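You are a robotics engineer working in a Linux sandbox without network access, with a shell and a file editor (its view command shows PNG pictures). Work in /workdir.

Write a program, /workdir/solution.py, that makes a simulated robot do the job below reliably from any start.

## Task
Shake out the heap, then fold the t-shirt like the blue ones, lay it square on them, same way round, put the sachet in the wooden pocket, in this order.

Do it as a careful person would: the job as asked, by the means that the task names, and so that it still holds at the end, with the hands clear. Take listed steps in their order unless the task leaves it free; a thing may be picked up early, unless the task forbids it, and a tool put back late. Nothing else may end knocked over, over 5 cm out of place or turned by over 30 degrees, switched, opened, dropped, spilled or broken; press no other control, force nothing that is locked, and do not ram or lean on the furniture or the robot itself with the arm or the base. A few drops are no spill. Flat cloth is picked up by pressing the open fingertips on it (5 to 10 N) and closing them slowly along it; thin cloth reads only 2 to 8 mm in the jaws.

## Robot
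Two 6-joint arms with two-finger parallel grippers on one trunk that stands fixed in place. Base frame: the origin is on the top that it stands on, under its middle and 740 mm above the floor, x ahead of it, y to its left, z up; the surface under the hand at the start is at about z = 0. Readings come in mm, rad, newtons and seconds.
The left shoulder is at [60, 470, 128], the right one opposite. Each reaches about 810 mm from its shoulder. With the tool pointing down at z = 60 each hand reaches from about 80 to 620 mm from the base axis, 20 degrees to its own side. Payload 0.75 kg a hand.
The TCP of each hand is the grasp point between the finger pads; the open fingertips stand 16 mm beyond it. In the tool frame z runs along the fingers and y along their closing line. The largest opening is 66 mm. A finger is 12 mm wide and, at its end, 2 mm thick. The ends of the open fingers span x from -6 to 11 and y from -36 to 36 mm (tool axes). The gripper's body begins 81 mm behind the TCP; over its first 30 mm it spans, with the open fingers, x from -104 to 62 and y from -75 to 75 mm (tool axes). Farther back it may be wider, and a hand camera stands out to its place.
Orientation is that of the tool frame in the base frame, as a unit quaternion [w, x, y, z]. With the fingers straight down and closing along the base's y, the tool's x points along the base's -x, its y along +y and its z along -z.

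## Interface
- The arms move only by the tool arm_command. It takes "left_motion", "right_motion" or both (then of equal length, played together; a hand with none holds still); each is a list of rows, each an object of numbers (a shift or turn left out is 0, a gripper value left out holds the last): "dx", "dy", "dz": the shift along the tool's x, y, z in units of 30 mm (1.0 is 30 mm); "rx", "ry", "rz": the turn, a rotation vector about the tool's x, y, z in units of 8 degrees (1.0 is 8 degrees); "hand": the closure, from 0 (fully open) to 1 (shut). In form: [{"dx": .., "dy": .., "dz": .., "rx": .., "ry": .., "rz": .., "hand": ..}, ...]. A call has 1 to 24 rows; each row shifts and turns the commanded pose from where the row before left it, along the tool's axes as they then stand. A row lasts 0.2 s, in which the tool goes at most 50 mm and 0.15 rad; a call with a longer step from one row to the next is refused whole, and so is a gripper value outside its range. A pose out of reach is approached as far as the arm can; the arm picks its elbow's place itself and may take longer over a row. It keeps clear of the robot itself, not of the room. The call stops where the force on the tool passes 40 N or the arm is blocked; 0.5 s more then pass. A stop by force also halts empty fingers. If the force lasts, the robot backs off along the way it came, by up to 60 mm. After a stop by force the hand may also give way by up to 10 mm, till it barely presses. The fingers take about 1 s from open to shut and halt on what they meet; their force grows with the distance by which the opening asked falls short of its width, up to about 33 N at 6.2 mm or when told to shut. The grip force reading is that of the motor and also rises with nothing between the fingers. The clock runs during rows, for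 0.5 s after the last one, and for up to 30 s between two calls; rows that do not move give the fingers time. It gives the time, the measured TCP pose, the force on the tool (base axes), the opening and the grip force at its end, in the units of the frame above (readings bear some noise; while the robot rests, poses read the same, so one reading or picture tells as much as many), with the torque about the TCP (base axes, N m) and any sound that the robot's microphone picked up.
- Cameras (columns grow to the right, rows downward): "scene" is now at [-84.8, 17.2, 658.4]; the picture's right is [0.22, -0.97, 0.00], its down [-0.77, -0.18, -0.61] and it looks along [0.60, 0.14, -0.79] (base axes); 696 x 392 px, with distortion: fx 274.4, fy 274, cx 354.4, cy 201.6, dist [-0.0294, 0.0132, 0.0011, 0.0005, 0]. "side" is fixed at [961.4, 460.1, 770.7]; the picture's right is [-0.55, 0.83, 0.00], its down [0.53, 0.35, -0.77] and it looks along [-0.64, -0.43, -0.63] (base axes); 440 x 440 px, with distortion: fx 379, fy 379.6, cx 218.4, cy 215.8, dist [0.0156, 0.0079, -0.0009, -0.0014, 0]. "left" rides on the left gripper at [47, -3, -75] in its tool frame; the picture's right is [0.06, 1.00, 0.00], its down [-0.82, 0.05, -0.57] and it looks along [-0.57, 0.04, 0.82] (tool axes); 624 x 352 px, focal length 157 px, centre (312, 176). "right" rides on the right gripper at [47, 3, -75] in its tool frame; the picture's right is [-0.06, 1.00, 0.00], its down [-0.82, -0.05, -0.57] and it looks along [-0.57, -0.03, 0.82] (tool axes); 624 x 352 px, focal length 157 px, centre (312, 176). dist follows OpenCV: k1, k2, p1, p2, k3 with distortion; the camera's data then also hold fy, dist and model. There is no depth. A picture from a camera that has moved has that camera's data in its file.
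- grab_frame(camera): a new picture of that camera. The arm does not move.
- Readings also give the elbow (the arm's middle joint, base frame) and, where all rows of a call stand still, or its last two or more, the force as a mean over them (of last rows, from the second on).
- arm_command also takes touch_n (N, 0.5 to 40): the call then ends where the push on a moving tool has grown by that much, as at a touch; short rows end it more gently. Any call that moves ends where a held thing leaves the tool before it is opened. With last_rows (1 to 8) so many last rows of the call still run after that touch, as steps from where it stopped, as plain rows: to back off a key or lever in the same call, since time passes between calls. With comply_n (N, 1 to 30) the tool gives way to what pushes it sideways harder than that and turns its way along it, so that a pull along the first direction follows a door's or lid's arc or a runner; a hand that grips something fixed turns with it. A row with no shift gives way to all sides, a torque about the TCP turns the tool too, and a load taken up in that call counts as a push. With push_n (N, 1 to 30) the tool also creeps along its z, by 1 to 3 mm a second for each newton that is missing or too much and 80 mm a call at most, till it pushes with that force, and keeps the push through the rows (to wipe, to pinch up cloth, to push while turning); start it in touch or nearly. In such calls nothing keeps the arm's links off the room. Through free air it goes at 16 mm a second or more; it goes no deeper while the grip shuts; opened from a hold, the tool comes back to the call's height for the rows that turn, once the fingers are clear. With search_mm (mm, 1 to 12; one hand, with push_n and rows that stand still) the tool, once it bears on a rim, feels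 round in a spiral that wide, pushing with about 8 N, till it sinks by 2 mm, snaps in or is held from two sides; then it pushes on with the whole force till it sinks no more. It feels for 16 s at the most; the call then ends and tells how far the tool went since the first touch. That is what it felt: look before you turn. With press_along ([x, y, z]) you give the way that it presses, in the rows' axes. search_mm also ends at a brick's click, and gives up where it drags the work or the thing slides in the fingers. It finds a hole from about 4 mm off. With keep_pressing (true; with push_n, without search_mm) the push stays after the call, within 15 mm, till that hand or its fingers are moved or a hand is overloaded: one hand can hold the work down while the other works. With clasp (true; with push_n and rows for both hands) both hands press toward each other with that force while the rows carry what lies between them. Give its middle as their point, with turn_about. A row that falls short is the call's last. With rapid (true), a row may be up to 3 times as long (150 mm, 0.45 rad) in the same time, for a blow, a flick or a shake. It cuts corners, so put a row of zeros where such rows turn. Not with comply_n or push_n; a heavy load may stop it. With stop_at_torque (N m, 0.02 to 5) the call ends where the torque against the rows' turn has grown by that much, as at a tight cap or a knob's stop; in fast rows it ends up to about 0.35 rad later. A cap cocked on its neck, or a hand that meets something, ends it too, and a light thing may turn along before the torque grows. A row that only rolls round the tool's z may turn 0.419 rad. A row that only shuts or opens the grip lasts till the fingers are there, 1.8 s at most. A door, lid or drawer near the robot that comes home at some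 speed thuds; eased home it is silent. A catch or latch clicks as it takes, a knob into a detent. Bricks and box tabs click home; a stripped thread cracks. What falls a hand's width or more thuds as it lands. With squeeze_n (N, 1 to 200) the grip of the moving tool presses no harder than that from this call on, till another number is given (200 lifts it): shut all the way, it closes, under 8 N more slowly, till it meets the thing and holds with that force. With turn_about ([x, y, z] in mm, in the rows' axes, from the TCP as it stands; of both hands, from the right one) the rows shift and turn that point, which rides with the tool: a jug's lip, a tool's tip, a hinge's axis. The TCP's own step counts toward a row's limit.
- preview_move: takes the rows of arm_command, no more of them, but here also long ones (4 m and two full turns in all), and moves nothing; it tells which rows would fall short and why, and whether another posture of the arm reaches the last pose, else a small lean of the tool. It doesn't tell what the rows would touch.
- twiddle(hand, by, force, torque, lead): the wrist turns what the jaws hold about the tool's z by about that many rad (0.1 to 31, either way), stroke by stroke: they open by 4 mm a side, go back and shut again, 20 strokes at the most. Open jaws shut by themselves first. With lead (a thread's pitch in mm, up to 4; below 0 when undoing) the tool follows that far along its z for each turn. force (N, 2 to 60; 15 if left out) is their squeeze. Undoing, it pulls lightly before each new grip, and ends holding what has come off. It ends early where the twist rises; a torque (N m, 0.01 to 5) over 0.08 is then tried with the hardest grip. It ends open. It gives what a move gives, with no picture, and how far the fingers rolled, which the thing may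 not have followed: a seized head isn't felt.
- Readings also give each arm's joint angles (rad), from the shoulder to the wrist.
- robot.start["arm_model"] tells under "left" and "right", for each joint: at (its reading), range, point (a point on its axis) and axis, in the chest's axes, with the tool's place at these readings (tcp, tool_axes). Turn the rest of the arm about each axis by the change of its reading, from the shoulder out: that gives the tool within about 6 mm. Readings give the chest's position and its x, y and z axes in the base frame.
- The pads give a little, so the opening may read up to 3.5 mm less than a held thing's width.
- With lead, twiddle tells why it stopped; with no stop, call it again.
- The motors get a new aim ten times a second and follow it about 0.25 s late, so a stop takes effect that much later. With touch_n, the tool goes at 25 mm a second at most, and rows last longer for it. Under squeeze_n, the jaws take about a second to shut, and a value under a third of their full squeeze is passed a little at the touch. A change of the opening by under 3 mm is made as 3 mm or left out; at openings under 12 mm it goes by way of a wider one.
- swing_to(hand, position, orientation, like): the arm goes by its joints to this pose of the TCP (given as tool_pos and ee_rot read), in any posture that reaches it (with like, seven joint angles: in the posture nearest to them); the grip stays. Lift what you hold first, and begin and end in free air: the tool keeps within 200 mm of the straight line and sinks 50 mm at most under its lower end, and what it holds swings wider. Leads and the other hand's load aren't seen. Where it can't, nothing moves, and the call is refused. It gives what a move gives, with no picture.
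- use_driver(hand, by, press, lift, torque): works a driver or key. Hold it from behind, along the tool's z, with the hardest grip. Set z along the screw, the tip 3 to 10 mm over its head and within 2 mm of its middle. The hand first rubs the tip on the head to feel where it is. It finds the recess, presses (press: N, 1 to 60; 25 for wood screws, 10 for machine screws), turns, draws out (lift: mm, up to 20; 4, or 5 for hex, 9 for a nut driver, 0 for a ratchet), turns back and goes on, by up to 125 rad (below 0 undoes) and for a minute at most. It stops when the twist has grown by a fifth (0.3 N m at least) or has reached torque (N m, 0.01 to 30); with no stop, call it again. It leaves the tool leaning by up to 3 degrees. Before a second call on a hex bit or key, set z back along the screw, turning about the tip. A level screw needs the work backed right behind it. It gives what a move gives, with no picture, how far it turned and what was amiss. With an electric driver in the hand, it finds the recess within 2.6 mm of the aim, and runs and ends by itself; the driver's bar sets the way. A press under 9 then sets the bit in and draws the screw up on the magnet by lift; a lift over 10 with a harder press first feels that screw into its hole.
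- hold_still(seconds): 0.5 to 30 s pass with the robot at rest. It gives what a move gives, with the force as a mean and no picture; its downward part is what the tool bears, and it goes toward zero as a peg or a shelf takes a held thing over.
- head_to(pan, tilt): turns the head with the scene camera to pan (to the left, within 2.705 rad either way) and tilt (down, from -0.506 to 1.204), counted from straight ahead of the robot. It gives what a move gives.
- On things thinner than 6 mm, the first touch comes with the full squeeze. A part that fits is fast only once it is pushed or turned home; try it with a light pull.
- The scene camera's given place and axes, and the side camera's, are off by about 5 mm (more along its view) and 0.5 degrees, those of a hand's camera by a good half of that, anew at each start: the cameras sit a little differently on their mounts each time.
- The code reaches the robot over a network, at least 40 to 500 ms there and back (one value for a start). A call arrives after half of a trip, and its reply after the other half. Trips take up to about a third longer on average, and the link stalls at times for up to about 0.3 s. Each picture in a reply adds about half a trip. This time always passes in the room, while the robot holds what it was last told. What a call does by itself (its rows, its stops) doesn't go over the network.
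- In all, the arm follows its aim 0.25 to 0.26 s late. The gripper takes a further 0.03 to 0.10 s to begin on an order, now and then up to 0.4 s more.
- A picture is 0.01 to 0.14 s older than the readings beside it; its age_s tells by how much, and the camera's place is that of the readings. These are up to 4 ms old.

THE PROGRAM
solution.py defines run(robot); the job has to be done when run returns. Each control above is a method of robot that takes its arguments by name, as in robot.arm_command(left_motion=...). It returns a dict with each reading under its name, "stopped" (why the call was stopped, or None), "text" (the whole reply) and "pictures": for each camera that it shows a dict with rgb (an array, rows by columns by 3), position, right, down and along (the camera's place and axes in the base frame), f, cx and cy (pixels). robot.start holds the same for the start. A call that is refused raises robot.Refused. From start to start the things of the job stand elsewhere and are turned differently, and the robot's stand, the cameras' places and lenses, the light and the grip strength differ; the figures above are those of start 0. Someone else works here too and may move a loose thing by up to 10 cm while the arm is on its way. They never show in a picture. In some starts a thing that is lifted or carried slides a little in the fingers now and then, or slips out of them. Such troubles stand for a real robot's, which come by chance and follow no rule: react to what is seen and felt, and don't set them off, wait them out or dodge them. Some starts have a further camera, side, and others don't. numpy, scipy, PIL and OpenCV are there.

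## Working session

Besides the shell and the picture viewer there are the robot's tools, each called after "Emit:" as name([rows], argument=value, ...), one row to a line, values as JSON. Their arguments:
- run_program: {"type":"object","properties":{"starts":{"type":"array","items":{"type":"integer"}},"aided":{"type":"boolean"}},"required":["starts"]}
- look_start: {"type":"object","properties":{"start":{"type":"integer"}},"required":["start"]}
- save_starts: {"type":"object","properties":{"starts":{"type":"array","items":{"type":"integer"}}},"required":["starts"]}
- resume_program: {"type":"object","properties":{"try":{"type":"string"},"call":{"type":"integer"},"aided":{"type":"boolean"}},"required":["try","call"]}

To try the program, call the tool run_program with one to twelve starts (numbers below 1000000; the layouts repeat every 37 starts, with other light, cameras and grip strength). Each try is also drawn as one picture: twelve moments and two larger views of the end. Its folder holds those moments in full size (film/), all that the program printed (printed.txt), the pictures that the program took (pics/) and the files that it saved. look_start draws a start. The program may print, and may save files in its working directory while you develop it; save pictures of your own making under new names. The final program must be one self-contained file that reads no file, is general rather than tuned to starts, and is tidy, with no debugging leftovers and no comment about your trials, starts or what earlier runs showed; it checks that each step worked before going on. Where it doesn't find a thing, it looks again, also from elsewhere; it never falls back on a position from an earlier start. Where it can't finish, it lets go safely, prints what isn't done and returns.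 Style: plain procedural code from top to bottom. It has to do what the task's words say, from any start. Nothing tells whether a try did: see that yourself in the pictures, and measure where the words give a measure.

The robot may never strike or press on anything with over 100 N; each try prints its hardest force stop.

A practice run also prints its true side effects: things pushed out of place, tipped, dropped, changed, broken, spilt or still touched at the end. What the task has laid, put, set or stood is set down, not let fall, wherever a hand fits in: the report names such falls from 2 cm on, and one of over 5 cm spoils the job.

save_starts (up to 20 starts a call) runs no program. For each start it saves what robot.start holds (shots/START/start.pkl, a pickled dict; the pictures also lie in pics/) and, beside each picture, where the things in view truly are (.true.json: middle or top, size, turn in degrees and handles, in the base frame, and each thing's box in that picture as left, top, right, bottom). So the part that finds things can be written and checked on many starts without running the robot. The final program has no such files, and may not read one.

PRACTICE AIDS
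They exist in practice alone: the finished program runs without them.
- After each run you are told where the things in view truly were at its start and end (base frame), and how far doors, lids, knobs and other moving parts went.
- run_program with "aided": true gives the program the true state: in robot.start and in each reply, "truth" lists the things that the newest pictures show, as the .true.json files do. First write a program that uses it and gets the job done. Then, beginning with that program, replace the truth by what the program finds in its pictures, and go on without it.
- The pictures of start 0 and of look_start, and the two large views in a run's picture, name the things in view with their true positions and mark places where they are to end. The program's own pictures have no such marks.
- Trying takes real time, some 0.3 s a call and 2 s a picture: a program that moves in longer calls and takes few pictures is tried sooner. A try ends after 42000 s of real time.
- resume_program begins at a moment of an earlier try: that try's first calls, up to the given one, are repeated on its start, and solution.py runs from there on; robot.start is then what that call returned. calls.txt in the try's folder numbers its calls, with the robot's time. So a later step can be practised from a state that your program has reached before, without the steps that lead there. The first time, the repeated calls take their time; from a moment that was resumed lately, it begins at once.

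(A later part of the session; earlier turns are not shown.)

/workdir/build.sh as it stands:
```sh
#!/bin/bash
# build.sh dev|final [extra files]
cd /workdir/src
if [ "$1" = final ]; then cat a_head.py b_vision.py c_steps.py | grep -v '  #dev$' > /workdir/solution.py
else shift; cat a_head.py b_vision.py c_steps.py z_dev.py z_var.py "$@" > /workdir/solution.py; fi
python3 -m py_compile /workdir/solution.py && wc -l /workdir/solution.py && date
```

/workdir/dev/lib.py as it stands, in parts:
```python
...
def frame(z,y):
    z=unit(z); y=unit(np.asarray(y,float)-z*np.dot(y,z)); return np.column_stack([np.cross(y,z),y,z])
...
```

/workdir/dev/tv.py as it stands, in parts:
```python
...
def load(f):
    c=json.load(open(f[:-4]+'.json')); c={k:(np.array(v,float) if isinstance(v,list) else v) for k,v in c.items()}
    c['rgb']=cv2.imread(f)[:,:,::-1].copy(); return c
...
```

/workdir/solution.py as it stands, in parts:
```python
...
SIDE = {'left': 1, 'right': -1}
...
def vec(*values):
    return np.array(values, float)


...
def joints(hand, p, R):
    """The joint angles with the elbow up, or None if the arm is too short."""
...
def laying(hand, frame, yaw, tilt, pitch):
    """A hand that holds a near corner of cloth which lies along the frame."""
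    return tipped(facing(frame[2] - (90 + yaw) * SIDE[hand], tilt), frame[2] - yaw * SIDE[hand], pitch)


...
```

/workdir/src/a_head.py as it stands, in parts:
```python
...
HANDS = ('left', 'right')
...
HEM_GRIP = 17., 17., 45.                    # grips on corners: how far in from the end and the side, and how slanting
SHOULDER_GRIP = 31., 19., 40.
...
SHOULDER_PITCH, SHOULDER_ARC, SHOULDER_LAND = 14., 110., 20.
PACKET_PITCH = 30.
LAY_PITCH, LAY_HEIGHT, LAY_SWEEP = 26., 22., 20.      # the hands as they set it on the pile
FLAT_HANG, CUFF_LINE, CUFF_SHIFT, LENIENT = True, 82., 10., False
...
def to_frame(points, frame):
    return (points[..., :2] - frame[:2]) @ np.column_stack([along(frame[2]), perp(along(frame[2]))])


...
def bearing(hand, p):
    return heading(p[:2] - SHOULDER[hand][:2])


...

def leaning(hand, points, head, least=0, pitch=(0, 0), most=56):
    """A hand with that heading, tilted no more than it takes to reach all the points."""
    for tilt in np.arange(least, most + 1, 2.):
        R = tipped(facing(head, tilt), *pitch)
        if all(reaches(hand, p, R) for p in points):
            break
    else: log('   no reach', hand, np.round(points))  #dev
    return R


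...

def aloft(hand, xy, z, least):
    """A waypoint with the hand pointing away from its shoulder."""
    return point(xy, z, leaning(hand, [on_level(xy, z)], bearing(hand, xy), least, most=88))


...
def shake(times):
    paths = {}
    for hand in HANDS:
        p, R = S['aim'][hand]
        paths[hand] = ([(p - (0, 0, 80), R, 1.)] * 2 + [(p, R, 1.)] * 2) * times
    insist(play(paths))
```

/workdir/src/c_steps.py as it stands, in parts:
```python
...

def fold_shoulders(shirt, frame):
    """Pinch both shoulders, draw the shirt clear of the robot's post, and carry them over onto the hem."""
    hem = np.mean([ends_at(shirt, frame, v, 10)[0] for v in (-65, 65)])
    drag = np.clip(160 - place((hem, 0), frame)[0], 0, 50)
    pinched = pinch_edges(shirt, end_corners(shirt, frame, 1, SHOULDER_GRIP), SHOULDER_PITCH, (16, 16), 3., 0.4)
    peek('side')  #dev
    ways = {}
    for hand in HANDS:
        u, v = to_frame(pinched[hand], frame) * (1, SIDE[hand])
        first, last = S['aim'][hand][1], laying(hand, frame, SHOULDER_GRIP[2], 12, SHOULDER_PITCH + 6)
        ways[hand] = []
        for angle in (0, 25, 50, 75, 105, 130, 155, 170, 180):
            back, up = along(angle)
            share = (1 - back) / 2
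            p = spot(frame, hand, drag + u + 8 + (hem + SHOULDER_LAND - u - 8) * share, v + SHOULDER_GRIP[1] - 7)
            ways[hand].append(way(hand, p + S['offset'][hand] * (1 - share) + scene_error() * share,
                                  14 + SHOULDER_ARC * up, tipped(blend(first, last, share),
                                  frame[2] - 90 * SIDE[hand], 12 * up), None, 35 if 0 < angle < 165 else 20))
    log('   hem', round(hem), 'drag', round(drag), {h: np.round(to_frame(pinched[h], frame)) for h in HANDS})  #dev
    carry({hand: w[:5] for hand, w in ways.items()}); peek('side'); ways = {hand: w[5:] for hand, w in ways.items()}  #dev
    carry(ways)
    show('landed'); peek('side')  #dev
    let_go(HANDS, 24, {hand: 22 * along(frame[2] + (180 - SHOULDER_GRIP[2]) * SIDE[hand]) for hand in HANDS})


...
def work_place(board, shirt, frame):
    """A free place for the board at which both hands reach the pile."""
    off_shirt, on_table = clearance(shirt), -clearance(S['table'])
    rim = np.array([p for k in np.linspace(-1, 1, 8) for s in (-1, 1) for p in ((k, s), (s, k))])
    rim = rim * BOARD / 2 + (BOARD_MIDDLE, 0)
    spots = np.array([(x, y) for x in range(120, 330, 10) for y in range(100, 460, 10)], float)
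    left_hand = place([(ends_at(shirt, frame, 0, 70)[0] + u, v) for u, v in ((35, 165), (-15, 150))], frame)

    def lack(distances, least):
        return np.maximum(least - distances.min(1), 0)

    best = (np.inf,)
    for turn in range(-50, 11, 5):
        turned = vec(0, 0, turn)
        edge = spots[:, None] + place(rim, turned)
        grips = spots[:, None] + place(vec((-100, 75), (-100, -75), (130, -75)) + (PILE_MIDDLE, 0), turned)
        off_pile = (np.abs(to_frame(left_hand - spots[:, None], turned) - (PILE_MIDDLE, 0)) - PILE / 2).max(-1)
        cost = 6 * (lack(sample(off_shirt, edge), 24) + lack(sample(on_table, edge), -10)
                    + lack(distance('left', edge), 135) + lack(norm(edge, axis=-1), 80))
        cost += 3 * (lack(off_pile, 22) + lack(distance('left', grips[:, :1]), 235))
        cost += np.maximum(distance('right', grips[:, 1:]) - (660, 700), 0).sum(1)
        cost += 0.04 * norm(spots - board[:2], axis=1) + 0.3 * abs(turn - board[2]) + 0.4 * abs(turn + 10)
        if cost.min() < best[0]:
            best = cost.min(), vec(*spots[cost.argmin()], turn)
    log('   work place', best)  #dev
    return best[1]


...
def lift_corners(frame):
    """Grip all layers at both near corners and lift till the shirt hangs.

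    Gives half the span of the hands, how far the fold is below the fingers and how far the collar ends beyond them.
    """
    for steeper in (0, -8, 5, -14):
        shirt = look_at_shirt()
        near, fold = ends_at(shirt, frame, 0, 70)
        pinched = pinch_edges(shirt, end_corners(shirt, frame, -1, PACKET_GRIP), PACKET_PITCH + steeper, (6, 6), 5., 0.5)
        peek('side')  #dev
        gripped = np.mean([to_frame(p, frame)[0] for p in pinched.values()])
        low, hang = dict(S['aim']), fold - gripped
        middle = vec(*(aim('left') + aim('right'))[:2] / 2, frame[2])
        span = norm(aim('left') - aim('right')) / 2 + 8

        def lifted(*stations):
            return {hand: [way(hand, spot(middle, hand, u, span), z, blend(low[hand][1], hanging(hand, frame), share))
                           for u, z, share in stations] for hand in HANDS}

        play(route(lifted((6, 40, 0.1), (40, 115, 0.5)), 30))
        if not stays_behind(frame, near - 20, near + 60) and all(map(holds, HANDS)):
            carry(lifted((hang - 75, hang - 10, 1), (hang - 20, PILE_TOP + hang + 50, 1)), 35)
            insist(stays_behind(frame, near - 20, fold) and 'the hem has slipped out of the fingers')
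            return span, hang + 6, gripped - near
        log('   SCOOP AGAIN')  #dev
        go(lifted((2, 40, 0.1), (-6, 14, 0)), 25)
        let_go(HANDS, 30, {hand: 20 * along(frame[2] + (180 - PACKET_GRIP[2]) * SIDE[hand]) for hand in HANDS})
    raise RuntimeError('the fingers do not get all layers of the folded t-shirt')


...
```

```bash
cd /workdir; sed -i 's/drag = np.clip(160 - place((hem, 0), frame)\[0\], 0, 50)/drag = np.clip(175 - place((hem, 0), frame)[0], 0, 60)/; s/PACKET_PITCH + steeper, (6, 6), 5., 0.5)/PACKET_PITCH + steeper, (14, 10), 5., 0.5)/; s/for u, v in ((35, 165), (-15, 150))/for u, v in ((45, 175), (-15, 150))/' src/c_steps.py; sed -i 's/np.clip(160-W\[.x.\]\[0\],0,50)/np.clip(175-W["x"][0],0,60)/' dev/dry7.py; ./build.sh dev && K='reach,STOP,MISHAP,Trace,not found,MISSED,AGAIN,work place,   place' python3 dev/dry7.py 2>&1 | cut -c1-250
```

```text
1473 /workdir/solution.py
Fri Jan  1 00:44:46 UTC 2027
== 0 t=189 ['put_in_pocket:188'] {'pile': (11, 'spread_heap', 8), 'table': (47, 'lift_corners', 124), 'pole': (62, 'lift_corners', 119), 'hands': (55, 'fold_shoulders', 96)}
       place [165. -55.] room 88
       place [120. -55.] room 59
       work place (np.float64(10.74342381401975), array([190., 250., -15.]))
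== 1 t=188 ['put_in_pocket:188'] {'pile': (18, 'lift_corners', 123), 'table': (47, 'lift_corners', 124), 'pole': (60, 'lift_corners', 119), 'hands': (55, 'fold_shoulders', 95)}
       place [165. -55.] room 109
       place [120. -55.] room 82
       work place (np.float64(10.99651919573774), array([190., 220., -10.]))
== 2 t=187 ['put_in_pocket:187'] {'pile': (19, 'lift_corners', 123), 'table': (47, 'lift_corners', 124), 'pole': (61, 'lift_corners', 119), 'hands': (56, 'fold_shoulders', 96)}
       place [165. -55.] room 109
       place [120. -55.] room 54
       work place (np.float64(10.179391107733753), array([190., 220., -10.]))
== 3 t=187 ['put_in_pocket:186'] {'pile': (19, 'spread_heap', 10), 'table': (46, 'lift_corners', 123), 'pole': (58, 'lift_corners', 119), 'hands': (56, 'fold_shoulders', 96)}
       place [165. -55.] room 47
       place [120. -60.] room 25
       work place (np.float64(10.439245508881939), array([200., 210., -10.]))
== 4 t=187 ['put_in_pocket:186'] {'pile': (18, 'lift_corners', 123), 'table': (47, 'lift_corners', 123), 'pole': (60, 'lift_corners', 118), 'hands': (57, 'fold_shoulders', 95)}
       place [165. -55.] room 72
       place [120. -55.] room 36
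       work place (np.float64(9.35698608033983), array([190., 220., -10.]))
== 5 t=189 ['put_in_pocket:189'] {'pile': (25, 'lift_corners', 125), 'table': (45, 'fold_shoulders', 96), 'pole': (53, 'lift_corners', 120), 'hands': (61, 'fold_shoulders', 96)}
       place [165. -55.] room 72
       place [120. -65.] room 26
       work place (np.float64(15.206346023992943), array([200., 210., -10.]))
== 6 t=186 ['put_in_pocket:186'] {'pile': (24, 'lift_corners', 122), 'table': (47, 'lift_corners', 123), 'pole': (46, 'lift_corners', 118), 'hands': (45, 'fold_shoulders', 95)}
       place [165. -55.] room 32
       place [ 95. -55.] room 21
       work place (np.float64(8.322928228383423), array([170., 230., -10.]))
== 7 t=189 ['put_in_pocket:188'] {'pile': (19, 'lift_corners', 124), 'table': (47, 'lift_corners', 124), 'pole': (59, 'lift_corners', 120), 'hands': (56, 'fold_shoulders', 96)}
       place [165. -55.] room 95
       place [120. -55.] room 51
       work place (np.float64(15.007615758520496), array([190., 220., -10.]))
== 8 t=190 ['put_in_pocket:189'] {'pile': (18, 'lift_corners', 125), 'table': (47, 'lift_corners', 125), 'pole': (60, 'lift_corners', 120), 'hands': (56, 'fold_shoulders', 96)}
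       place [165. -55.] room 145
       place [120. -55.] room 100
       work place (np.float64(16.598195093193073), array([190., 220., -10.]))
== 9 t=189 ['put_in_pocket:189'] {'pile': (17, 'lift_corners', 125), 'table': (18, 'spread_heap', 8), 'pole': (77, 'lift_corners', 120), 'hands': (49, 'fold_shoulders', 96)}
       place [165. -55.] room 81
       place [120. -30.] room 26
       work place (np.float64(30.222230952738055), array([190., 240., -10.]))
== 10 t=187 ['put_in_pocket:187'] {'pile': (19, 'lift_corners', 123), 'table': (32, 'spread_heap', 11), 'pole': (58, 'lift_corners', 119), 'hands': (57, 'fold_shoulders', 95)}
       place [165. -55.] room 114
       place [120. -55.] room 73
       work place (np.float64(15.089928583562155), array([190., 220., -10.]))
== 11 t=187 ['put_in_pocket:186'] {'pile': (19, 'lift_corners', 123), 'table': (47, 'lift_corners', 123), 'pole': (60, 'lift_corners', 119), 'hands': (56, 'fold_shoulders', 95)}
       place [165. -55.] room 56
       place [120. -55.] room 46
       work place (np.float64(10.675333716690005), array([190., 220., -10.]))
== 12 t=186 ['put_in_pocket:186'] {'pile': (24, 'lift_corners', 123), 'table': (42, 'lift_corners', 123), 'pole': (55, 'lift_corners', 118), 'hands': (56, 'fold_shoulders', 96)}
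       place [165. -65.] room 25
       place [120. -65.] room 28
       work place (np.float64(7.667142585332018), array([200., 210., -10.]))
== 13 t=190 ['put_in_pocket:190'] {'pile': (18, 'lift_corners', 125), 'table': (32, 'spread_heap', 11), 'pole': (60, 'lift_corners', 121), 'hands': (56, 'fold_shoulders', 96)}
       place [165. -55.] room 74
       place [120. -55.] room 64
       work place (np.float64(16.24227317078766), array([190., 220., -10.]))
== 14 t=186 ['put_in_pocket:186'] {'pile': (27, 'lay_from_hem', 29), 'table': (43, 'lift_corners', 123), 'pole': (51, 'lift_corners', 118), 'hands': (60, 'fold_shoulders', 95)}
       place [165. -55.] room 49
       place [120. -75.] room 25
       work place (np.float64(6.066565428479931), array([200., 210., -10.]))
== 15 t=187 ['put_in_pocket:186'] {'pile': (19, 'lift_corners', 123), 'table': (47, 'lift_corners', 123), 'pole': (62, 'lift_corners', 118), 'hands': (56, 'fold_shoulders', 95)}
       place [165. -55.] room 80
       place [120. -55.] room 38
       work place (np.float64(9.132530966080411), array([190., 220., -10.]))
== 16 t=187 ['put_in_pocket:187'] {'pile': (19, 'lift_corners', 123), 'table': (47, 'lift_corners', 123), 'pole': (62, 'lift_corners', 119), 'hands': (56, 'fold_shoulders', 95)}
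       place [165. -65.] room 26
       place [120. -55.] room 37
       work place (np.float64(11.270953785246201), array([190., 220., -10.]))
== 17 t=187 ['put_in_pocket:186'] {'pile': (18, 'lift_corners', 123), 'table': (47, 'lift_corners', 123), 'pole': (60, 'lift_corners', 118), 'hands': (56, 'fold_shoulders', 95)}
       place [165. -55.] room 91
       place [120. -55.] room 45
       work place (np.float64(8.571277858793646), array([190., 220., -10.]))
== 18 t=191 ['put_in_pocket:190'] {'pile': (18, 'lift_corners', 125), 'table': (22, 'spread_heap', 10), 'pole': (62, 'lift_corners', 121), 'hands': (57, 'fold_shoulders', 96)}
       place [165. -55.] room 121
       place [120. -55.] room 84
       work place (np.float64(13.683040228762824), array([190., 220., -10.]))
== 19 t=188 ['put_in_pocket:188'] {'pile': (3, 'spread_heap', 10), 'table': (47, 'lift_corners', 124), 'pole': (62, 'lift_corners', 119), 'hands': (56, 'fold_shoulders', 95)}
       place [165. -55.] room 99
       place [120. -55.] room 48
       work place (np.float64(9.467719988735546), array([190., 220., -10.]))
== 20 t=190 ['put_in_pocket:189'] {'pile': (18, 'lift_corners', 125), 'table': (18, 'spread_heap', 8), 'pole': (62, 'lift_corners', 120), 'hands': (57, 'fold_shoulders', 96)}
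       place [165. -55.] room 94
       place [120. -55.] room 43
       work place (np.float64(19.365148943766467), array([190., 220., -10.]))
== 21 t=189 ['put_in_pocket:188'] {'pile': (22, 'spread_heap', 8), 'table': (39, 'fold_shoulders', 96), 'pole': (49, 'lift_corners', 120), 'hands': (67, 'fold_edges', 58)}
       place [165. -55.] room 76
       place [120. -80.] room 27
       work place (np.float64(8.953856927410094), array([190., 250., -15.]))
       unreachable? right [ 179. -171.   16.] [ 1.10540074 -0.13200078  2.63874551  1.36890796  0.1310554  -2.58496156]
== 22 t=188 ['put_in_pocket:187'] {'pile': (18, 'lift_corners', 124), 'table': (47, 'lift_corners', 124), 'pole': (60, 'lift_corners', 120), 'hands': (57, 'fold_shoulders', 96)}
       place [165. -55.] room 119
       place [120. -55.] room 55
       work place (np.float64(15.588377380664573), array([190., 220., -10.]))
== 23 t=187 ['put_in_pocket:187'] {'pile': (18, 'lift_corners', 123), 'table': (47, 'lift_corners', 124), 'pole': (60, 'lift_corners', 119), 'hands': (57, 'fold_shoulders', 95)}
       place [165. -55.] room 85
       place [120. -55.] room 30
       work place (np.float64(12.123422971485425), array([190., 220., -10.]))
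== 24 t=187 ['put_in_pocket:187'] {'pile': (21, 'lift_corners', 123), 'table': (43, 'lift_corners', 123), 'pole': (52, 'lift_corners', 119), 'hands': (60, 'fold_shoulders', 95)}
       place [165. -55.] room 70
       place [120. -70.] room 24
       work place (np.float64(6.46729702246481), array([170., 230., -10.]))
== 25 t=189 ['put_in_pocket:189'] {'pile': (-30, 'lift_corners', 125), 'table': (-7, 'lift_corners', 125), 'pole': (100, 'fold_shoulders', 104), 'hands': (43, 'fold_shoulders', 96), 'joint left': (-1, 'lift_corners', 120), 'q': [-0.81, 0.09, 2.49, -1
       place [165. -55.] room 65
       place [125. -15.] room 24
       work place (np.float64(51.660824626082444), array([180., 240.,  -5.]))
       no reach left [[178.  72.  -8.]
 [172.  66.  50.]]
       unreachable? left [182.  79.  30.] [-0.84717626  0.29034215  2.35134228 -1.72360902  0.90559873 -3.10548978]
       unreachable? left [181.  80.  19.] [-0.84502351  0.3292431   2.35662978 -1.75545222  0.91399795 -3.05051429]
== 26 t=189 ['put_in_pocket:189'] {'pile': (17, 'lay_from_hem', 29), 'table': (37, 'fold_shoulders', 97), 'pole': (50, 'lift_corners', 120), 'hands': (67, 'fold_edges', 58)}
       place [165. -55.] room 47
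       place [120. -90.] room 27
       work place (np.float64(7.3303124994481355), array([220., 190., -10.]))
       unreachable? right [ 179. -181.   16.] [ 1.08748704 -0.1605354   2.66921192  1.38344635  0.13637807 -2.60759982]
== 27 t=191 ['put_in_pocket:191'] {'pile': (18, 'lift_corners', 125), 'table': (15, 'spread_heap', 11), 'pole': (60, 'lift_corners', 121), 'hands': (56, 'fold_shoulders', 96)}
       place [165. -55.] room 102
       place [120. -55.] room 106
       work place (np.float64(20.082746733555922), array([190., 220., -10.]))
== 28 t=204 ['put_in_pocket:204'] {'pile': (19, 'lift_corners', 138), 'table': (38, 'draw_nearer', 8), 'pole': (59, 'lift_corners', 134), 'hands': (56, 'fold_shoulders', 109)}
       place [165. -55.] room 76
       place [120. -55.] room 35
       work place (np.float64(13.665266372143194), array([190., 220., -10.]))
== 29 t=189 ['put_in_pocket:189'] {'pile': (19, 'lift_corners', 125), 'table': (47, 'lift_corners', 125), 'pole': (61, 'lift_corners', 120), 'hands': (52, 'fold_shoulders', 95)}
       place [165. -55.] room 89
       place [120. -55.] room 45
       work place (np.float64(14.106329794555453), array([190., 220., -10.]))
== 30 t=194 ['put_in_pocket:194'] {'pile': (29, 'fold_shoulders', 97), 'table': (41, 'lift_corners', 125), 'pole': (41, 'lift_corners', 120), 'hands': (45, 'fold_shoulders', 96), 'joint left': (-1, 'lift_corners', 121), 'q': [-1.22, -0.16, 2.63, -1.9
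       place [145.  45.] room 24
       place [95. 45.] room 9
       work place (np.float64(158.01537915416827), array([310., 360., -40.]))
       unreachable? left [159. 137.  30.] [-1.19672632 -0.10912453  2.56103568 -1.26499787  0.14657196  2.40189985]
       unreachable? left [158. 138.  16.] [-1.19612612 -0.05975718  2.58102959 -1.74540807  0.14226492  2.88764841]
== 31 t=188 ['put_in_pocket:187'] {'pile': (18, 'lift_corners', 123), 'table': (47, 'lift_corners', 124), 'pole': (60, 'lift_corners', 119), 'hands': (56, 'fold_shoulders', 95)}
       place [165. -55.] room 107
       place [120. -55.] room 78
       work place (np.float64(11.066391967297342), array([190., 220., -10.]))
== 32 t=189 ['put_in_pocket:188'] {'pile': (19, 'lift_corners', 123), 'table': (47, 'lift_corners', 124), 'pole': (57, 'lift_corners', 119), 'hands': (57, 'fold_shoulders', 96)}
       place [165. -55.] room 120
       place [120. -55.] room 83
       work place (np.float64(12.319404269530104), array([190., 220., -10.]))
== 33 t=188 ['put_in_pocket:187'] {'pile': (25, 'lift_corners', 123), 'table': (42, 'lift_corners', 123), 'pole': (54, 'lift_corners', 118), 'hands': (56, 'fold_shoulders', 96)}
       place [165. -55.] room 49
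       place [120. -65.] room 25
       work place (np.float64(5.830052912141153), array([200., 210., -10.]))
== 34 t=188 ['put_in_pocket:188'] {'pile': (3, 'spread_heap', 8), 'table': (39, 'fold_shoulders', 97), 'pole': (48, 'lift_corners', 120), 'hands': (67, 'fold_edges', 59)}
       place [165. -55.] room 39
       place [120. -95.] room 24
       work place (np.float64(5.9246697440764695), array([170., 230., -10.]))
       unreachable? right [ 179. -185.   16.] [ 1.07182925 -0.17083317  2.67984656  1.38468723  0.14997742 -2.62800812]
== 35 t=188 ['put_in_pocket:188'] {'pile': (-23, 'lift_corners', 124), 'table': (-7, 'lift_corners', 124), 'pole': (94, 'fold_shoulders', 103), 'hands': (44, 'fold_shoulders', 95), 'joint left': (-1, 'lift_corners', 120), 'q': [-0.82, 0.11, 2.47, -1.
       place [165. -55.] room 70
       place [120. -25.] room 24
       work place (np.float64(39.439233500115165), array([200., 260., -15.]))
       no reach left [[178.  64.  -8.]
 [172.  58.  50.]]
       unreachable? left [182.  69.  30.] [-0.86865381  0.30543514  2.32120779 -1.72939625  0.89422815 -3.12264879]
       unreachable? left [181.  70.  18.] [-0.86662756  0.34351894  2.32656137 -1.76153695  0.9027242  -3.06818465]
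== 36 t=186 ['put_in_pocket:186'] {'pile': (27, 'lift_corners', 122), 'table': (47, 'lift_corners', 122), 'pole': (60, 'lift_corners', 118), 'hands': (56, 'fold_shoulders', 95)}
       place [165. -55.] room 81
       place [120. -55.] room 28
       work place (np.float64(8.289937024096869), array([190., 250., -15.]))
```

```bash
cd /workdir; cat > /tmp/q.py <<'E'
import importlib.util,numpy as np,pickle
spec=importlib.util.spec_from_file_location('sol','/workdir/solution.py'); m=importlib.util.module_from_spec(spec); spec.loader.exec_module(m)
st=pickle.load(open('/workdir/shots/0/start.pkl','rb'))
print([ (j['range']) for j in st['arm_model']['left']['joints']] if 'joints' in st['arm_model']['left'] else st['arm_model']['left'].keys())
for yaw in (40,25):
  for pitch in (20,25,30):
    for y0 in (-95,-55,-15):
        s=f'yaw {yaw} pitch {pitch} y0 {y0}: '
        for hand,tilt in (('left',0),('left',12),('right',0)):
            R=m.laying(hand,m.vec(0,0,0),yaw,tilt,pitch); q=m.joints(hand,m.vec(190,y0+m.SIDE[hand]*85,8),R)
            s+=f' {hand[0]}{tilt} {np.round(q[3:],2)}'
        print(s)
E
python3 /tmp/q.py
```

```text
dict_keys(['at', 'range', 'point', 'axis', 'slides', 'tcp', 'tool_axes'])
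yaw 40 pitch 20 y0 -95:  l0 [0.33 0.76 0.66] l12 [0.05 0.54 0.95] r0 [-0.41  0.49 -0.66]
yaw 40 pitch 20 y0 -55:  l0 [0.35 0.69 0.64] l12 [0.03 0.47 0.99] r0 [-0.4   0.53 -0.63]
yaw 40 pitch 20 y0 -15:  l0 [0.37 0.62 0.63] l12 [0.   0.42 1.05] r0 [-0.39  0.58 -0.62]
yaw 40 pitch 25 y0 -95:  l0 [0.46 0.68 0.52] l12 [0.2  0.43 0.81] r0 [-0.64  0.42 -0.41]
yaw 40 pitch 25 y0 -55:  l0 [0.5  0.61 0.48] l12 [0.2  0.36 0.83] r0 [-0.61  0.46 -0.4 ]
yaw 40 pitch 25 y0 -15:  l0 [0.55 0.55 0.44] l12 [0.19 0.3  0.86] r0 [-0.58  0.51 -0.42]
yaw 40 pitch 30 y0 -95:  l0 [0.64 0.62 0.34] l12 [0.44 0.34 0.58] r0 [-0.94  0.39 -0.07]
yaw 40 pitch 30 y0 -55:  l0 [0.7  0.55 0.27] l12 [0.5  0.27 0.53] r0 [-0.89  0.42 -0.11]
yaw 40 pitch 30 y0 -15:  l0 [0.77 0.5  0.21] l12 [0.56 0.21 0.49] r0 [-0.82  0.47 -0.16]
yaw 25 pitch 20 y0 -95:  l0 [0.38 0.88 0.35] l12 [0.26 0.59 0.48] r0 [-0.5   0.6  -0.29]
yaw 25 pitch 20 y0 -55:  l0 [0.41 0.8  0.33] l12 [0.28 0.52 0.48] r0 [-0.48  0.64 -0.28]
yaw 25 pitch 20 y0 -15:  l0 [0.43 0.73 0.3 ] l12 [0.29 0.46 0.48] r0 [-0.45  0.69 -0.29]
yaw 25 pitch 25 y0 -95:  l0 [0.51 0.83 0.22] l12 [0.45 0.53 0.3 ] r0 [-0.69  0.57 -0.06]
yaw 25 pitch 25 y0 -55:  l0 [0.55 0.76 0.18] l12 [0.5  0.46 0.26] r0 [-0.66  0.61 -0.08]
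yaw 25 pitch 25 y0 -15:  l0 [0.59 0.7  0.14] l12 [0.55 0.4  0.23] r0 [-0.62  0.66 -0.11]
yaw 25 pitch 30 y0 -95:  l0 [0.66 0.8  0.08] l12 [0.68 0.49 0.08] r0 [-0.9   0.57  0.18]
yaw 25 pitch 30 y0 -55:  l0 [0.71 0.73 0.02] l12 [ 0.77  0.44 -0.  ] r0 [-0.85  0.6   0.14]
yaw 25 pitch 30 y0 -15:  l0 [ 0.76  0.68 -0.04] l12 [ 0.86  0.39 -0.09] r0 [-0.8   0.64  0.09]
```

```bash
cd /workdir; python3 - <<'E'
def rep(s,a,b):
    assert s.count(a)==1,(a,s.count(a)); return s.replace(a,b)
h=open('src/a_head.py').read()
h=rep(h,'''def leaning(hand, points, head, least=0, pitch=(0, 0), most=56):
    """A hand with that heading, tilted no more than it takes to reach all the points."""
    for tilt in np.arange(least, most + 1, 2.):
''','''def leaning(hand, points, head, wish=0, pitch=(0, 0), most=56):
    """A hand with that heading, tilted as nearly as wished as lets it reach all the points."""
    for tilt in sorted(range(0, most + 1, 2), key=lambda tilt: max(tilt - wish, 3 * (wish - tilt))):
''')
h=rep(h,'''def aloft(hand, xy, z, least):''','''def aloft(hand, xy, z, tilt):''')
h=rep(h,'''bearing(hand, xy), least, most=88''','''bearing(hand, xy), tilt, most=88''')
open('src/a_head.py','w').write(h)
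c=open('src/c_steps.py').read()
c=rep(c,"PACKET_PITCH + steeper, (14, 10), 5., 0.5)","PACKET_PITCH + steeper, near_tilts(frame), 5., 0.5)")
c=rep(c,"    for hand in HANDS:\n        u, v = to_frame(pinched[hand], frame) * (1, SIDE[hand])","    for hand, tilt in zip(HANDS, near_tilts(frame)):\n        u, v = to_frame(pinched[hand], frame) * (1, SIDE[hand])")
c=rep(c,"laying(hand, frame, SHOULDER_GRIP[2], 12, SHOULDER_PITCH + 6)","laying(hand, frame, SHOULDER_GRIP[2], tilt + 4, SHOULDER_PITCH + 8)")
c=rep(c,"def fold_shoulders(",'''def near_tilts(frame):
    """The tilts that keep both hands, at the near corners of the shirt, clear of each other and the robot's post."""
    return np.clip(vec(2, 0) - vec(0.2, -0.2) * frame[1], 2, 16)


def fold_shoulders(''')
open('src/c_steps.py','w').write(c)
E
./build.sh dev && K='reach,STOP,MISHAP,Trace,not found,MISSED,AGAIN' python3 dev/dry7.py 25 35 9 34 26 21 6 13 2>&1 | cut -c1-250; grep -n "strip" -B3 runs/018_start34/log.txt | cut -c1-330;  sed -n 1,200p runs/018_start34/calls.txt | awk '$2>95 && $2<106'; grep -n "match\|board \[" runs/018_start34/log.txt | head -12
```

```text
1478 /workdir/solution.py
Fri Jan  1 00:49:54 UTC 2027
== 25 t=189 ['put_in_pocket:188'] {'pile': (30, 'lift_corners', 125), 'table': (15, 'spread_heap', 11), 'pole': (67, 'lift_corners', 120), 'hands': (38, 'lift_corners', 125)}
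== 35 t=188 ['put_in_pocket:187'] {'pile': (32, 'put_in_pocket', 183), 'table': (50, 'lift_corners', 124), 'pole': (67, 'lift_corners', 120), 'hands': (43, 'lift_corners', 124)}
== 9 t=189 ['put_in_pocket:189'] {'pile': (29, 'lift_corners', 125), 'table': (18, 'spread_heap', 8), 'pole': (60, 'lift_corners', 120), 'hands': (43, 'lift_corners', 125)}
== 34 t=189 ['put_in_pocket:188'] {'pile': (3, 'spread_heap', 8), 'table': (39, 'fold_shoulders', 97), 'pole': (50, 'lift_corners', 120), 'hands': (61, 'lift_corners', 124)}
== 26 t=189 ['put_in_pocket:189'] {'pile': (16, 'lay_from_hem', 30), 'table': (37, 'fold_shoulders', 97), 'pole': (53, 'lift_corners', 120), 'hands': (62, 'lift_corners', 125)}
== 21 t=189 ['put_in_pocket:188'] {'pile': (22, 'spread_heap', 8), 'table': (39, 'fold_shoulders', 96), 'pole': (53, 'lift_corners', 120), 'hands': (62, 'lift_corners', 124)}
== 6 t=186 ['put_in_pocket:185'] {'pile': (24, 'lift_corners', 122), 'table': (47, 'lift_corners', 123), 'pole': (46, 'lift_corners', 118), 'hands': (45, 'fold_shoulders', 95)}
== 13 t=191 ['put_in_pocket:190'] {'pile': (18, 'lift_corners', 125), 'table': (32, 'spread_heap', 11), 'pole': (60, 'lift_corners', 121), 'hands': (56, 'fold_shoulders', 96)}
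63-   fold right [272. 204.] [317. 209.] -25
64-== 99.0 sides cuff {'left': array([271.,  87.]), 'right': array([320., 100.])}
65-      truth {'centre': [341.0, -89.0, 8.0], 'corners': [[112.0, -6.0, 2.0], [113.0, -177.0, 12.0], [515.0, -185.0, 16.0], [513.0, 9.0, 17.0]], 'top_z': 27.0, 'own_corners': [[125.0, -117.0, 6.0], [124.0, -70.0, 12.0], [444.0, -116.0, 9.0], [458.0, -53.0, 22.0]], 'lies_open': 0.52, 'neck': [540.0, -86.0, 2.0]}
66:== 99.0 strip [124.8 -91.   -0.2] 439.0369146392435 [(20, 87, 89), (60, 89, 91), (100, 91, 91), (140, 91, 91), (180, 93, 92), (220, 94, 92), (260, 94, 92), (300, 92, 94), (340, 94, 94), (380, 96, 96)]
52 99.0 s arm_command
53 99.0 s grab_frame
54 101.4 s arm_command
55 101.5 s grab_frame
56 101.7 s grab_frame
57 102.9 s arm_command
58 105.1 s arm_command
16:   match left [-16.   2.] miss 0.025
18:   match right [-14.  10.] miss 0.02
34:   match left [-10.   0.] miss 0.005
36:   match right [-2.  6.] miss 0.021
51:   match left [-12.  -2.] miss 0.009
53:   match right [-2.  6.] miss 0.013
68:   match left [-2. 10.] miss 0.014
70:   match right [-12.  14.] miss 0.013
87:== 122.4 board [239.3 333.2 -13.6] goal [160. 230. -10.]
90:   board [239.3 333.2 -13.6] by hand [224.3 331.7 -13.6]
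94:== 135.4 board [157.  229.   -9.7] goal [160. 230. -10.]
126:== 164.1 board [156.7 229.   -9.7] goal [239.4 333.2 -13.6]
```

```bash
cd /workdir; K=strip python3 dev/strips.py runs/018_*
```

```text
(no output)
```

View /workdir/view/m.png

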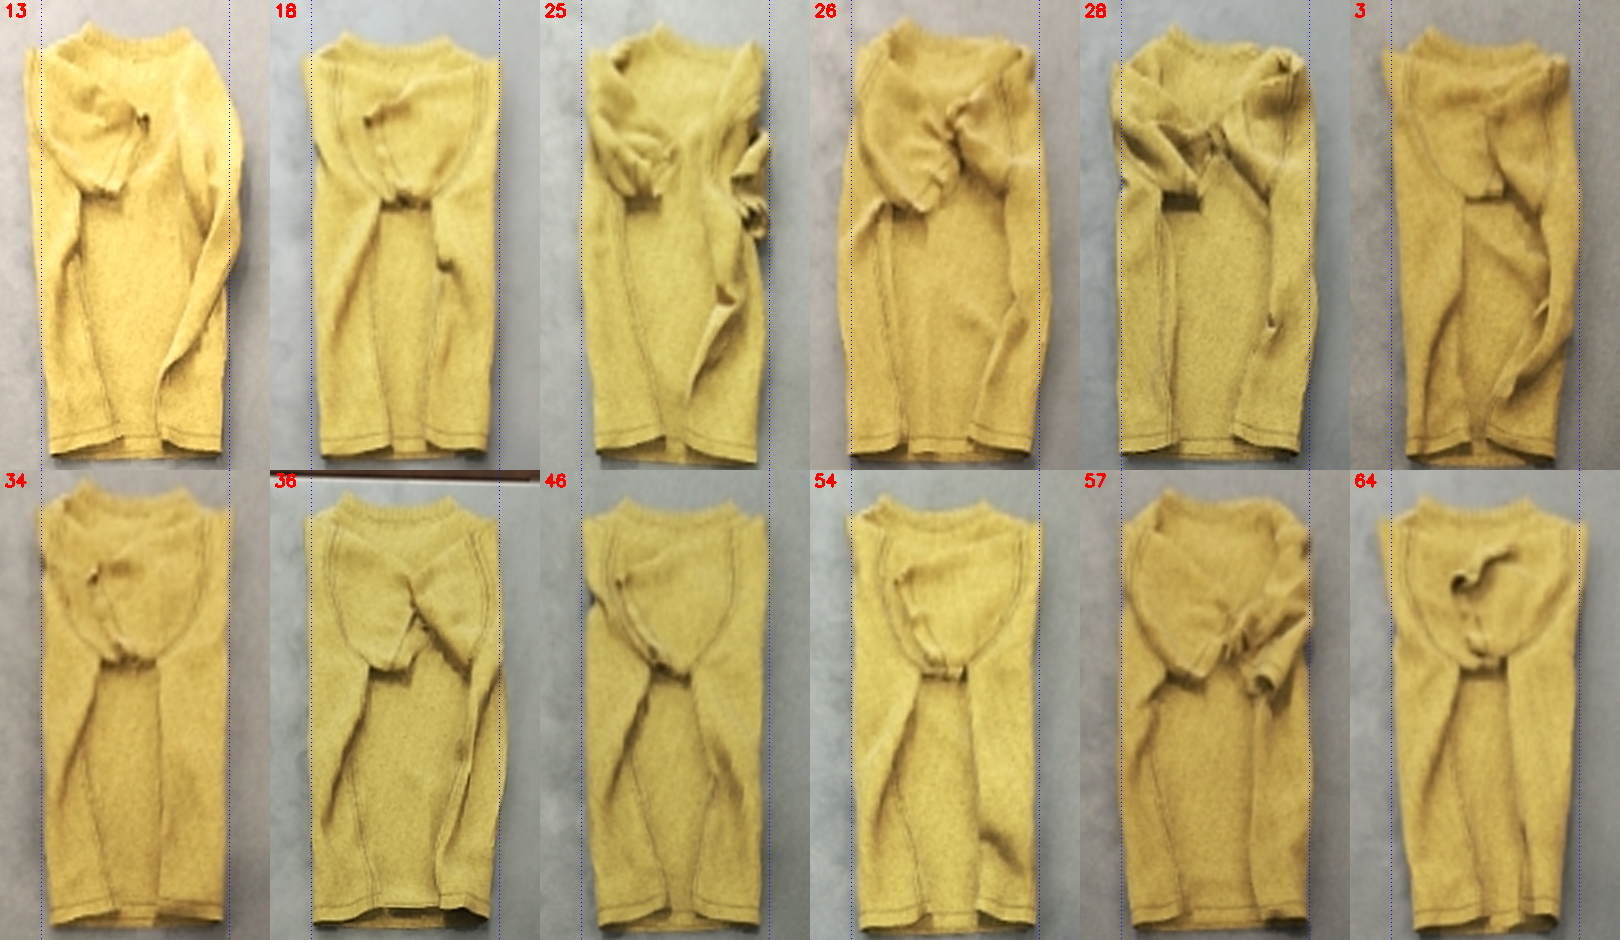

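```bash
cd /workdir; cat > src/z_var.py <<'E'
CAP=185
def stow_sachet(): pass
VAR={}
for i,L in enumerate([0,2,7,8,10,11,12,14,16,19,22,23]):
    VAR[L]=dict(HEM_GRIP=[(17.,17.,45.),(15.,18.,72.)][i%2], FLAT_HANG=bool(i//2%2), CUFF_SHIFT=[0.,8.,16.][i%3],
                SHOULDER_ARC=[100.,165.][(i+i//4)%2], PACKET_PITCH=[30.,22.][(i//2+i//4)%2], LAY_SWEEP=[16.,28.][i//6])
E
./build.sh dev && K='reach,STOP,MISHAP,Trace,not found,MISSED,AGAIN,layout' python3 dev/dry7.py 0 2 7 8 10 11 12 14 16 19 22 23 2>&1 | cut -c1-250
```

```text
1482 /workdir/solution.py
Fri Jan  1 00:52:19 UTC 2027
== 0 t=154 ['slide_board:152'] {'pile': (11, 'spread_heap', 8), 'table': (47, 'lift_corners', 125), 'pole': (62, 'lift_corners', 121), 'hands': (55, 'fold_shoulders', 97)}
    layout 0 {'HEM_GRIP': (17.0, 17.0, 45.0), 'FLAT_HANG': False, 'CUFF_SHIFT': 0.0, 'SHOULDER_ARC': 100.0, 'PACKET_PITCH': 30.0, 'LAY_SWEEP': 16.0}
== 2 t=156 ['slide_board:153'] {'pile': (19, 'lift_corners', 126), 'table': (47, 'lift_corners', 127), 'pole': (61, 'lift_corners', 122), 'hands': (56, 'fold_shoulders', 98)}
    layout 2 {'HEM_GRIP': (15.0, 18.0, 72.0), 'FLAT_HANG': False, 'CUFF_SHIFT': 8.0, 'SHOULDER_ARC': 165.0, 'PACKET_PITCH': 30.0, 'LAY_SWEEP': 16.0}
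== 7 t=154 ['slide_board:152'] {'pile': (19, 'lift_corners', 124), 'table': (48, 'fold_shoulders', 96), 'pole': (67, 'lift_corners', 120), 'hands': (39, 'lift_corners', 124)}
    layout 7 {'HEM_GRIP': (17.0, 17.0, 45.0), 'FLAT_HANG': True, 'CUFF_SHIFT': 16.0, 'SHOULDER_ARC': 100.0, 'PACKET_PITCH': 22.0, 'LAY_SWEEP': 16.0}
== 8 t=158 ['slide_board:156'] {'pile': (19, 'lift_corners', 128), 'table': (48, 'fold_shoulders', 98), 'pole': (66, 'lift_corners', 124), 'hands': (39, 'lift_corners', 128)}
    layout 8 {'HEM_GRIP': (15.0, 18.0, 72.0), 'FLAT_HANG': True, 'CUFF_SHIFT': 0.0, 'SHOULDER_ARC': 165.0, 'PACKET_PITCH': 22.0, 'LAY_SWEEP': 16.0}
== 10 t=155 ['slide_board:153'] {'pile': (20, 'lift_corners', 126), 'table': (32, 'spread_heap', 11), 'pole': (65, 'lift_corners', 121), 'hands': (39, 'lift_corners', 126)}
    layout 10 {'HEM_GRIP': (17.0, 17.0, 45.0), 'FLAT_HANG': False, 'CUFF_SHIFT': 8.0, 'SHOULDER_ARC': 165.0, 'PACKET_PITCH': 22.0, 'LAY_SWEEP': 16.0}
== 11 t=154 ['slide_board:151'] {'pile': (19, 'lift_corners', 125), 'table': (48, 'fold_shoulders', 98), 'pole': (67, 'lift_corners', 121), 'hands': (39, 'lift_corners', 125)}
    layout 11 {'HEM_GRIP': (15.0, 18.0, 72.0), 'FLAT_HANG': False, 'CUFF_SHIFT': 16.0, 'SHOULDER_ARC': 100.0, 'PACKET_PITCH': 22.0, 'LAY_SWEEP': 16.0}
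== 12 t=152 ['slide_board:150'] {'pile': (20, 'lift_corners', 124), 'table': (45, 'lift_corners', 124), 'pole': (60, 'lift_corners', 119), 'hands': (56, 'fold_shoulders', 96)}
    layout 12 {'HEM_GRIP': (17.0, 17.0, 45.0), 'FLAT_HANG': True, 'CUFF_SHIFT': 0.0, 'SHOULDER_ARC': 165.0, 'PACKET_PITCH': 30.0, 'LAY_SWEEP': 28.0}
== 14 t=154 ['slide_board:151'] {'pile': (26, 'lift_corners', 125), 'table': (44, 'fold_shoulders', 99), 'pole': (55, 'lift_corners', 120), 'hands': (60, 'fold_shoulders', 97)}
    layout 14 {'HEM_GRIP': (15.0, 18.0, 72.0), 'FLAT_HANG': True, 'CUFF_SHIFT': 8.0, 'SHOULDER_ARC': 100.0, 'PACKET_PITCH': 30.0, 'LAY_SWEEP': 28.0}
== 16 t=153 ['slide_board:151'] {'pile': (19, 'lift_corners', 125), 'table': (47, 'lift_corners', 125), 'pole': (62, 'lift_corners', 120), 'hands': (56, 'fold_shoulders', 96)}
    layout 16 {'HEM_GRIP': (17.0, 17.0, 45.0), 'FLAT_HANG': False, 'CUFF_SHIFT': 16.0, 'SHOULDER_ARC': 100.0, 'PACKET_PITCH': 30.0, 'LAY_SWEEP': 28.0}
== 19 t=156 ['slide_board:154'] {'pile': (3, 'spread_heap', 10), 'table': (47, 'lift_corners', 127), 'pole': (62, 'lift_corners', 122), 'hands': (56, 'fold_shoulders', 97)}
    layout 19 {'HEM_GRIP': (15.0, 18.0, 72.0), 'FLAT_HANG': False, 'CUFF_SHIFT': 0.0, 'SHOULDER_ARC': 165.0, 'PACKET_PITCH': 30.0, 'LAY_SWEEP': 28.0}
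== 22 t=154 ['slide_board:151'] {'pile': (19, 'lift_corners', 124), 'table': (48, 'fold_shoulders', 96), 'pole': (67, 'lift_corners', 120), 'hands': (38, 'lift_corners', 124)}
    layout 22 {'HEM_GRIP': (17.0, 17.0, 45.0), 'FLAT_HANG': True, 'CUFF_SHIFT': 8.0, 'SHOULDER_ARC': 100.0, 'PACKET_PITCH': 22.0, 'LAY_SWEEP': 28.0}
== 23 t=156 ['slide_board:154'] {'pile': (19, 'lift_corners', 127), 'table': (48, 'fold_shoulders', 98), 'pole': (66, 'lift_corners', 122), 'hands': (39, 'lift_corners', 127)}
    layout 23 {'HEM_GRIP': (15.0, 18.0, 72.0), 'FLAT_HANG': True, 'CUFF_SHIFT': 16.0, 'SHOULDER_ARC': 165.0, 'PACKET_PITCH': 22.0, 'LAY_SWEEP': 28.0}
```

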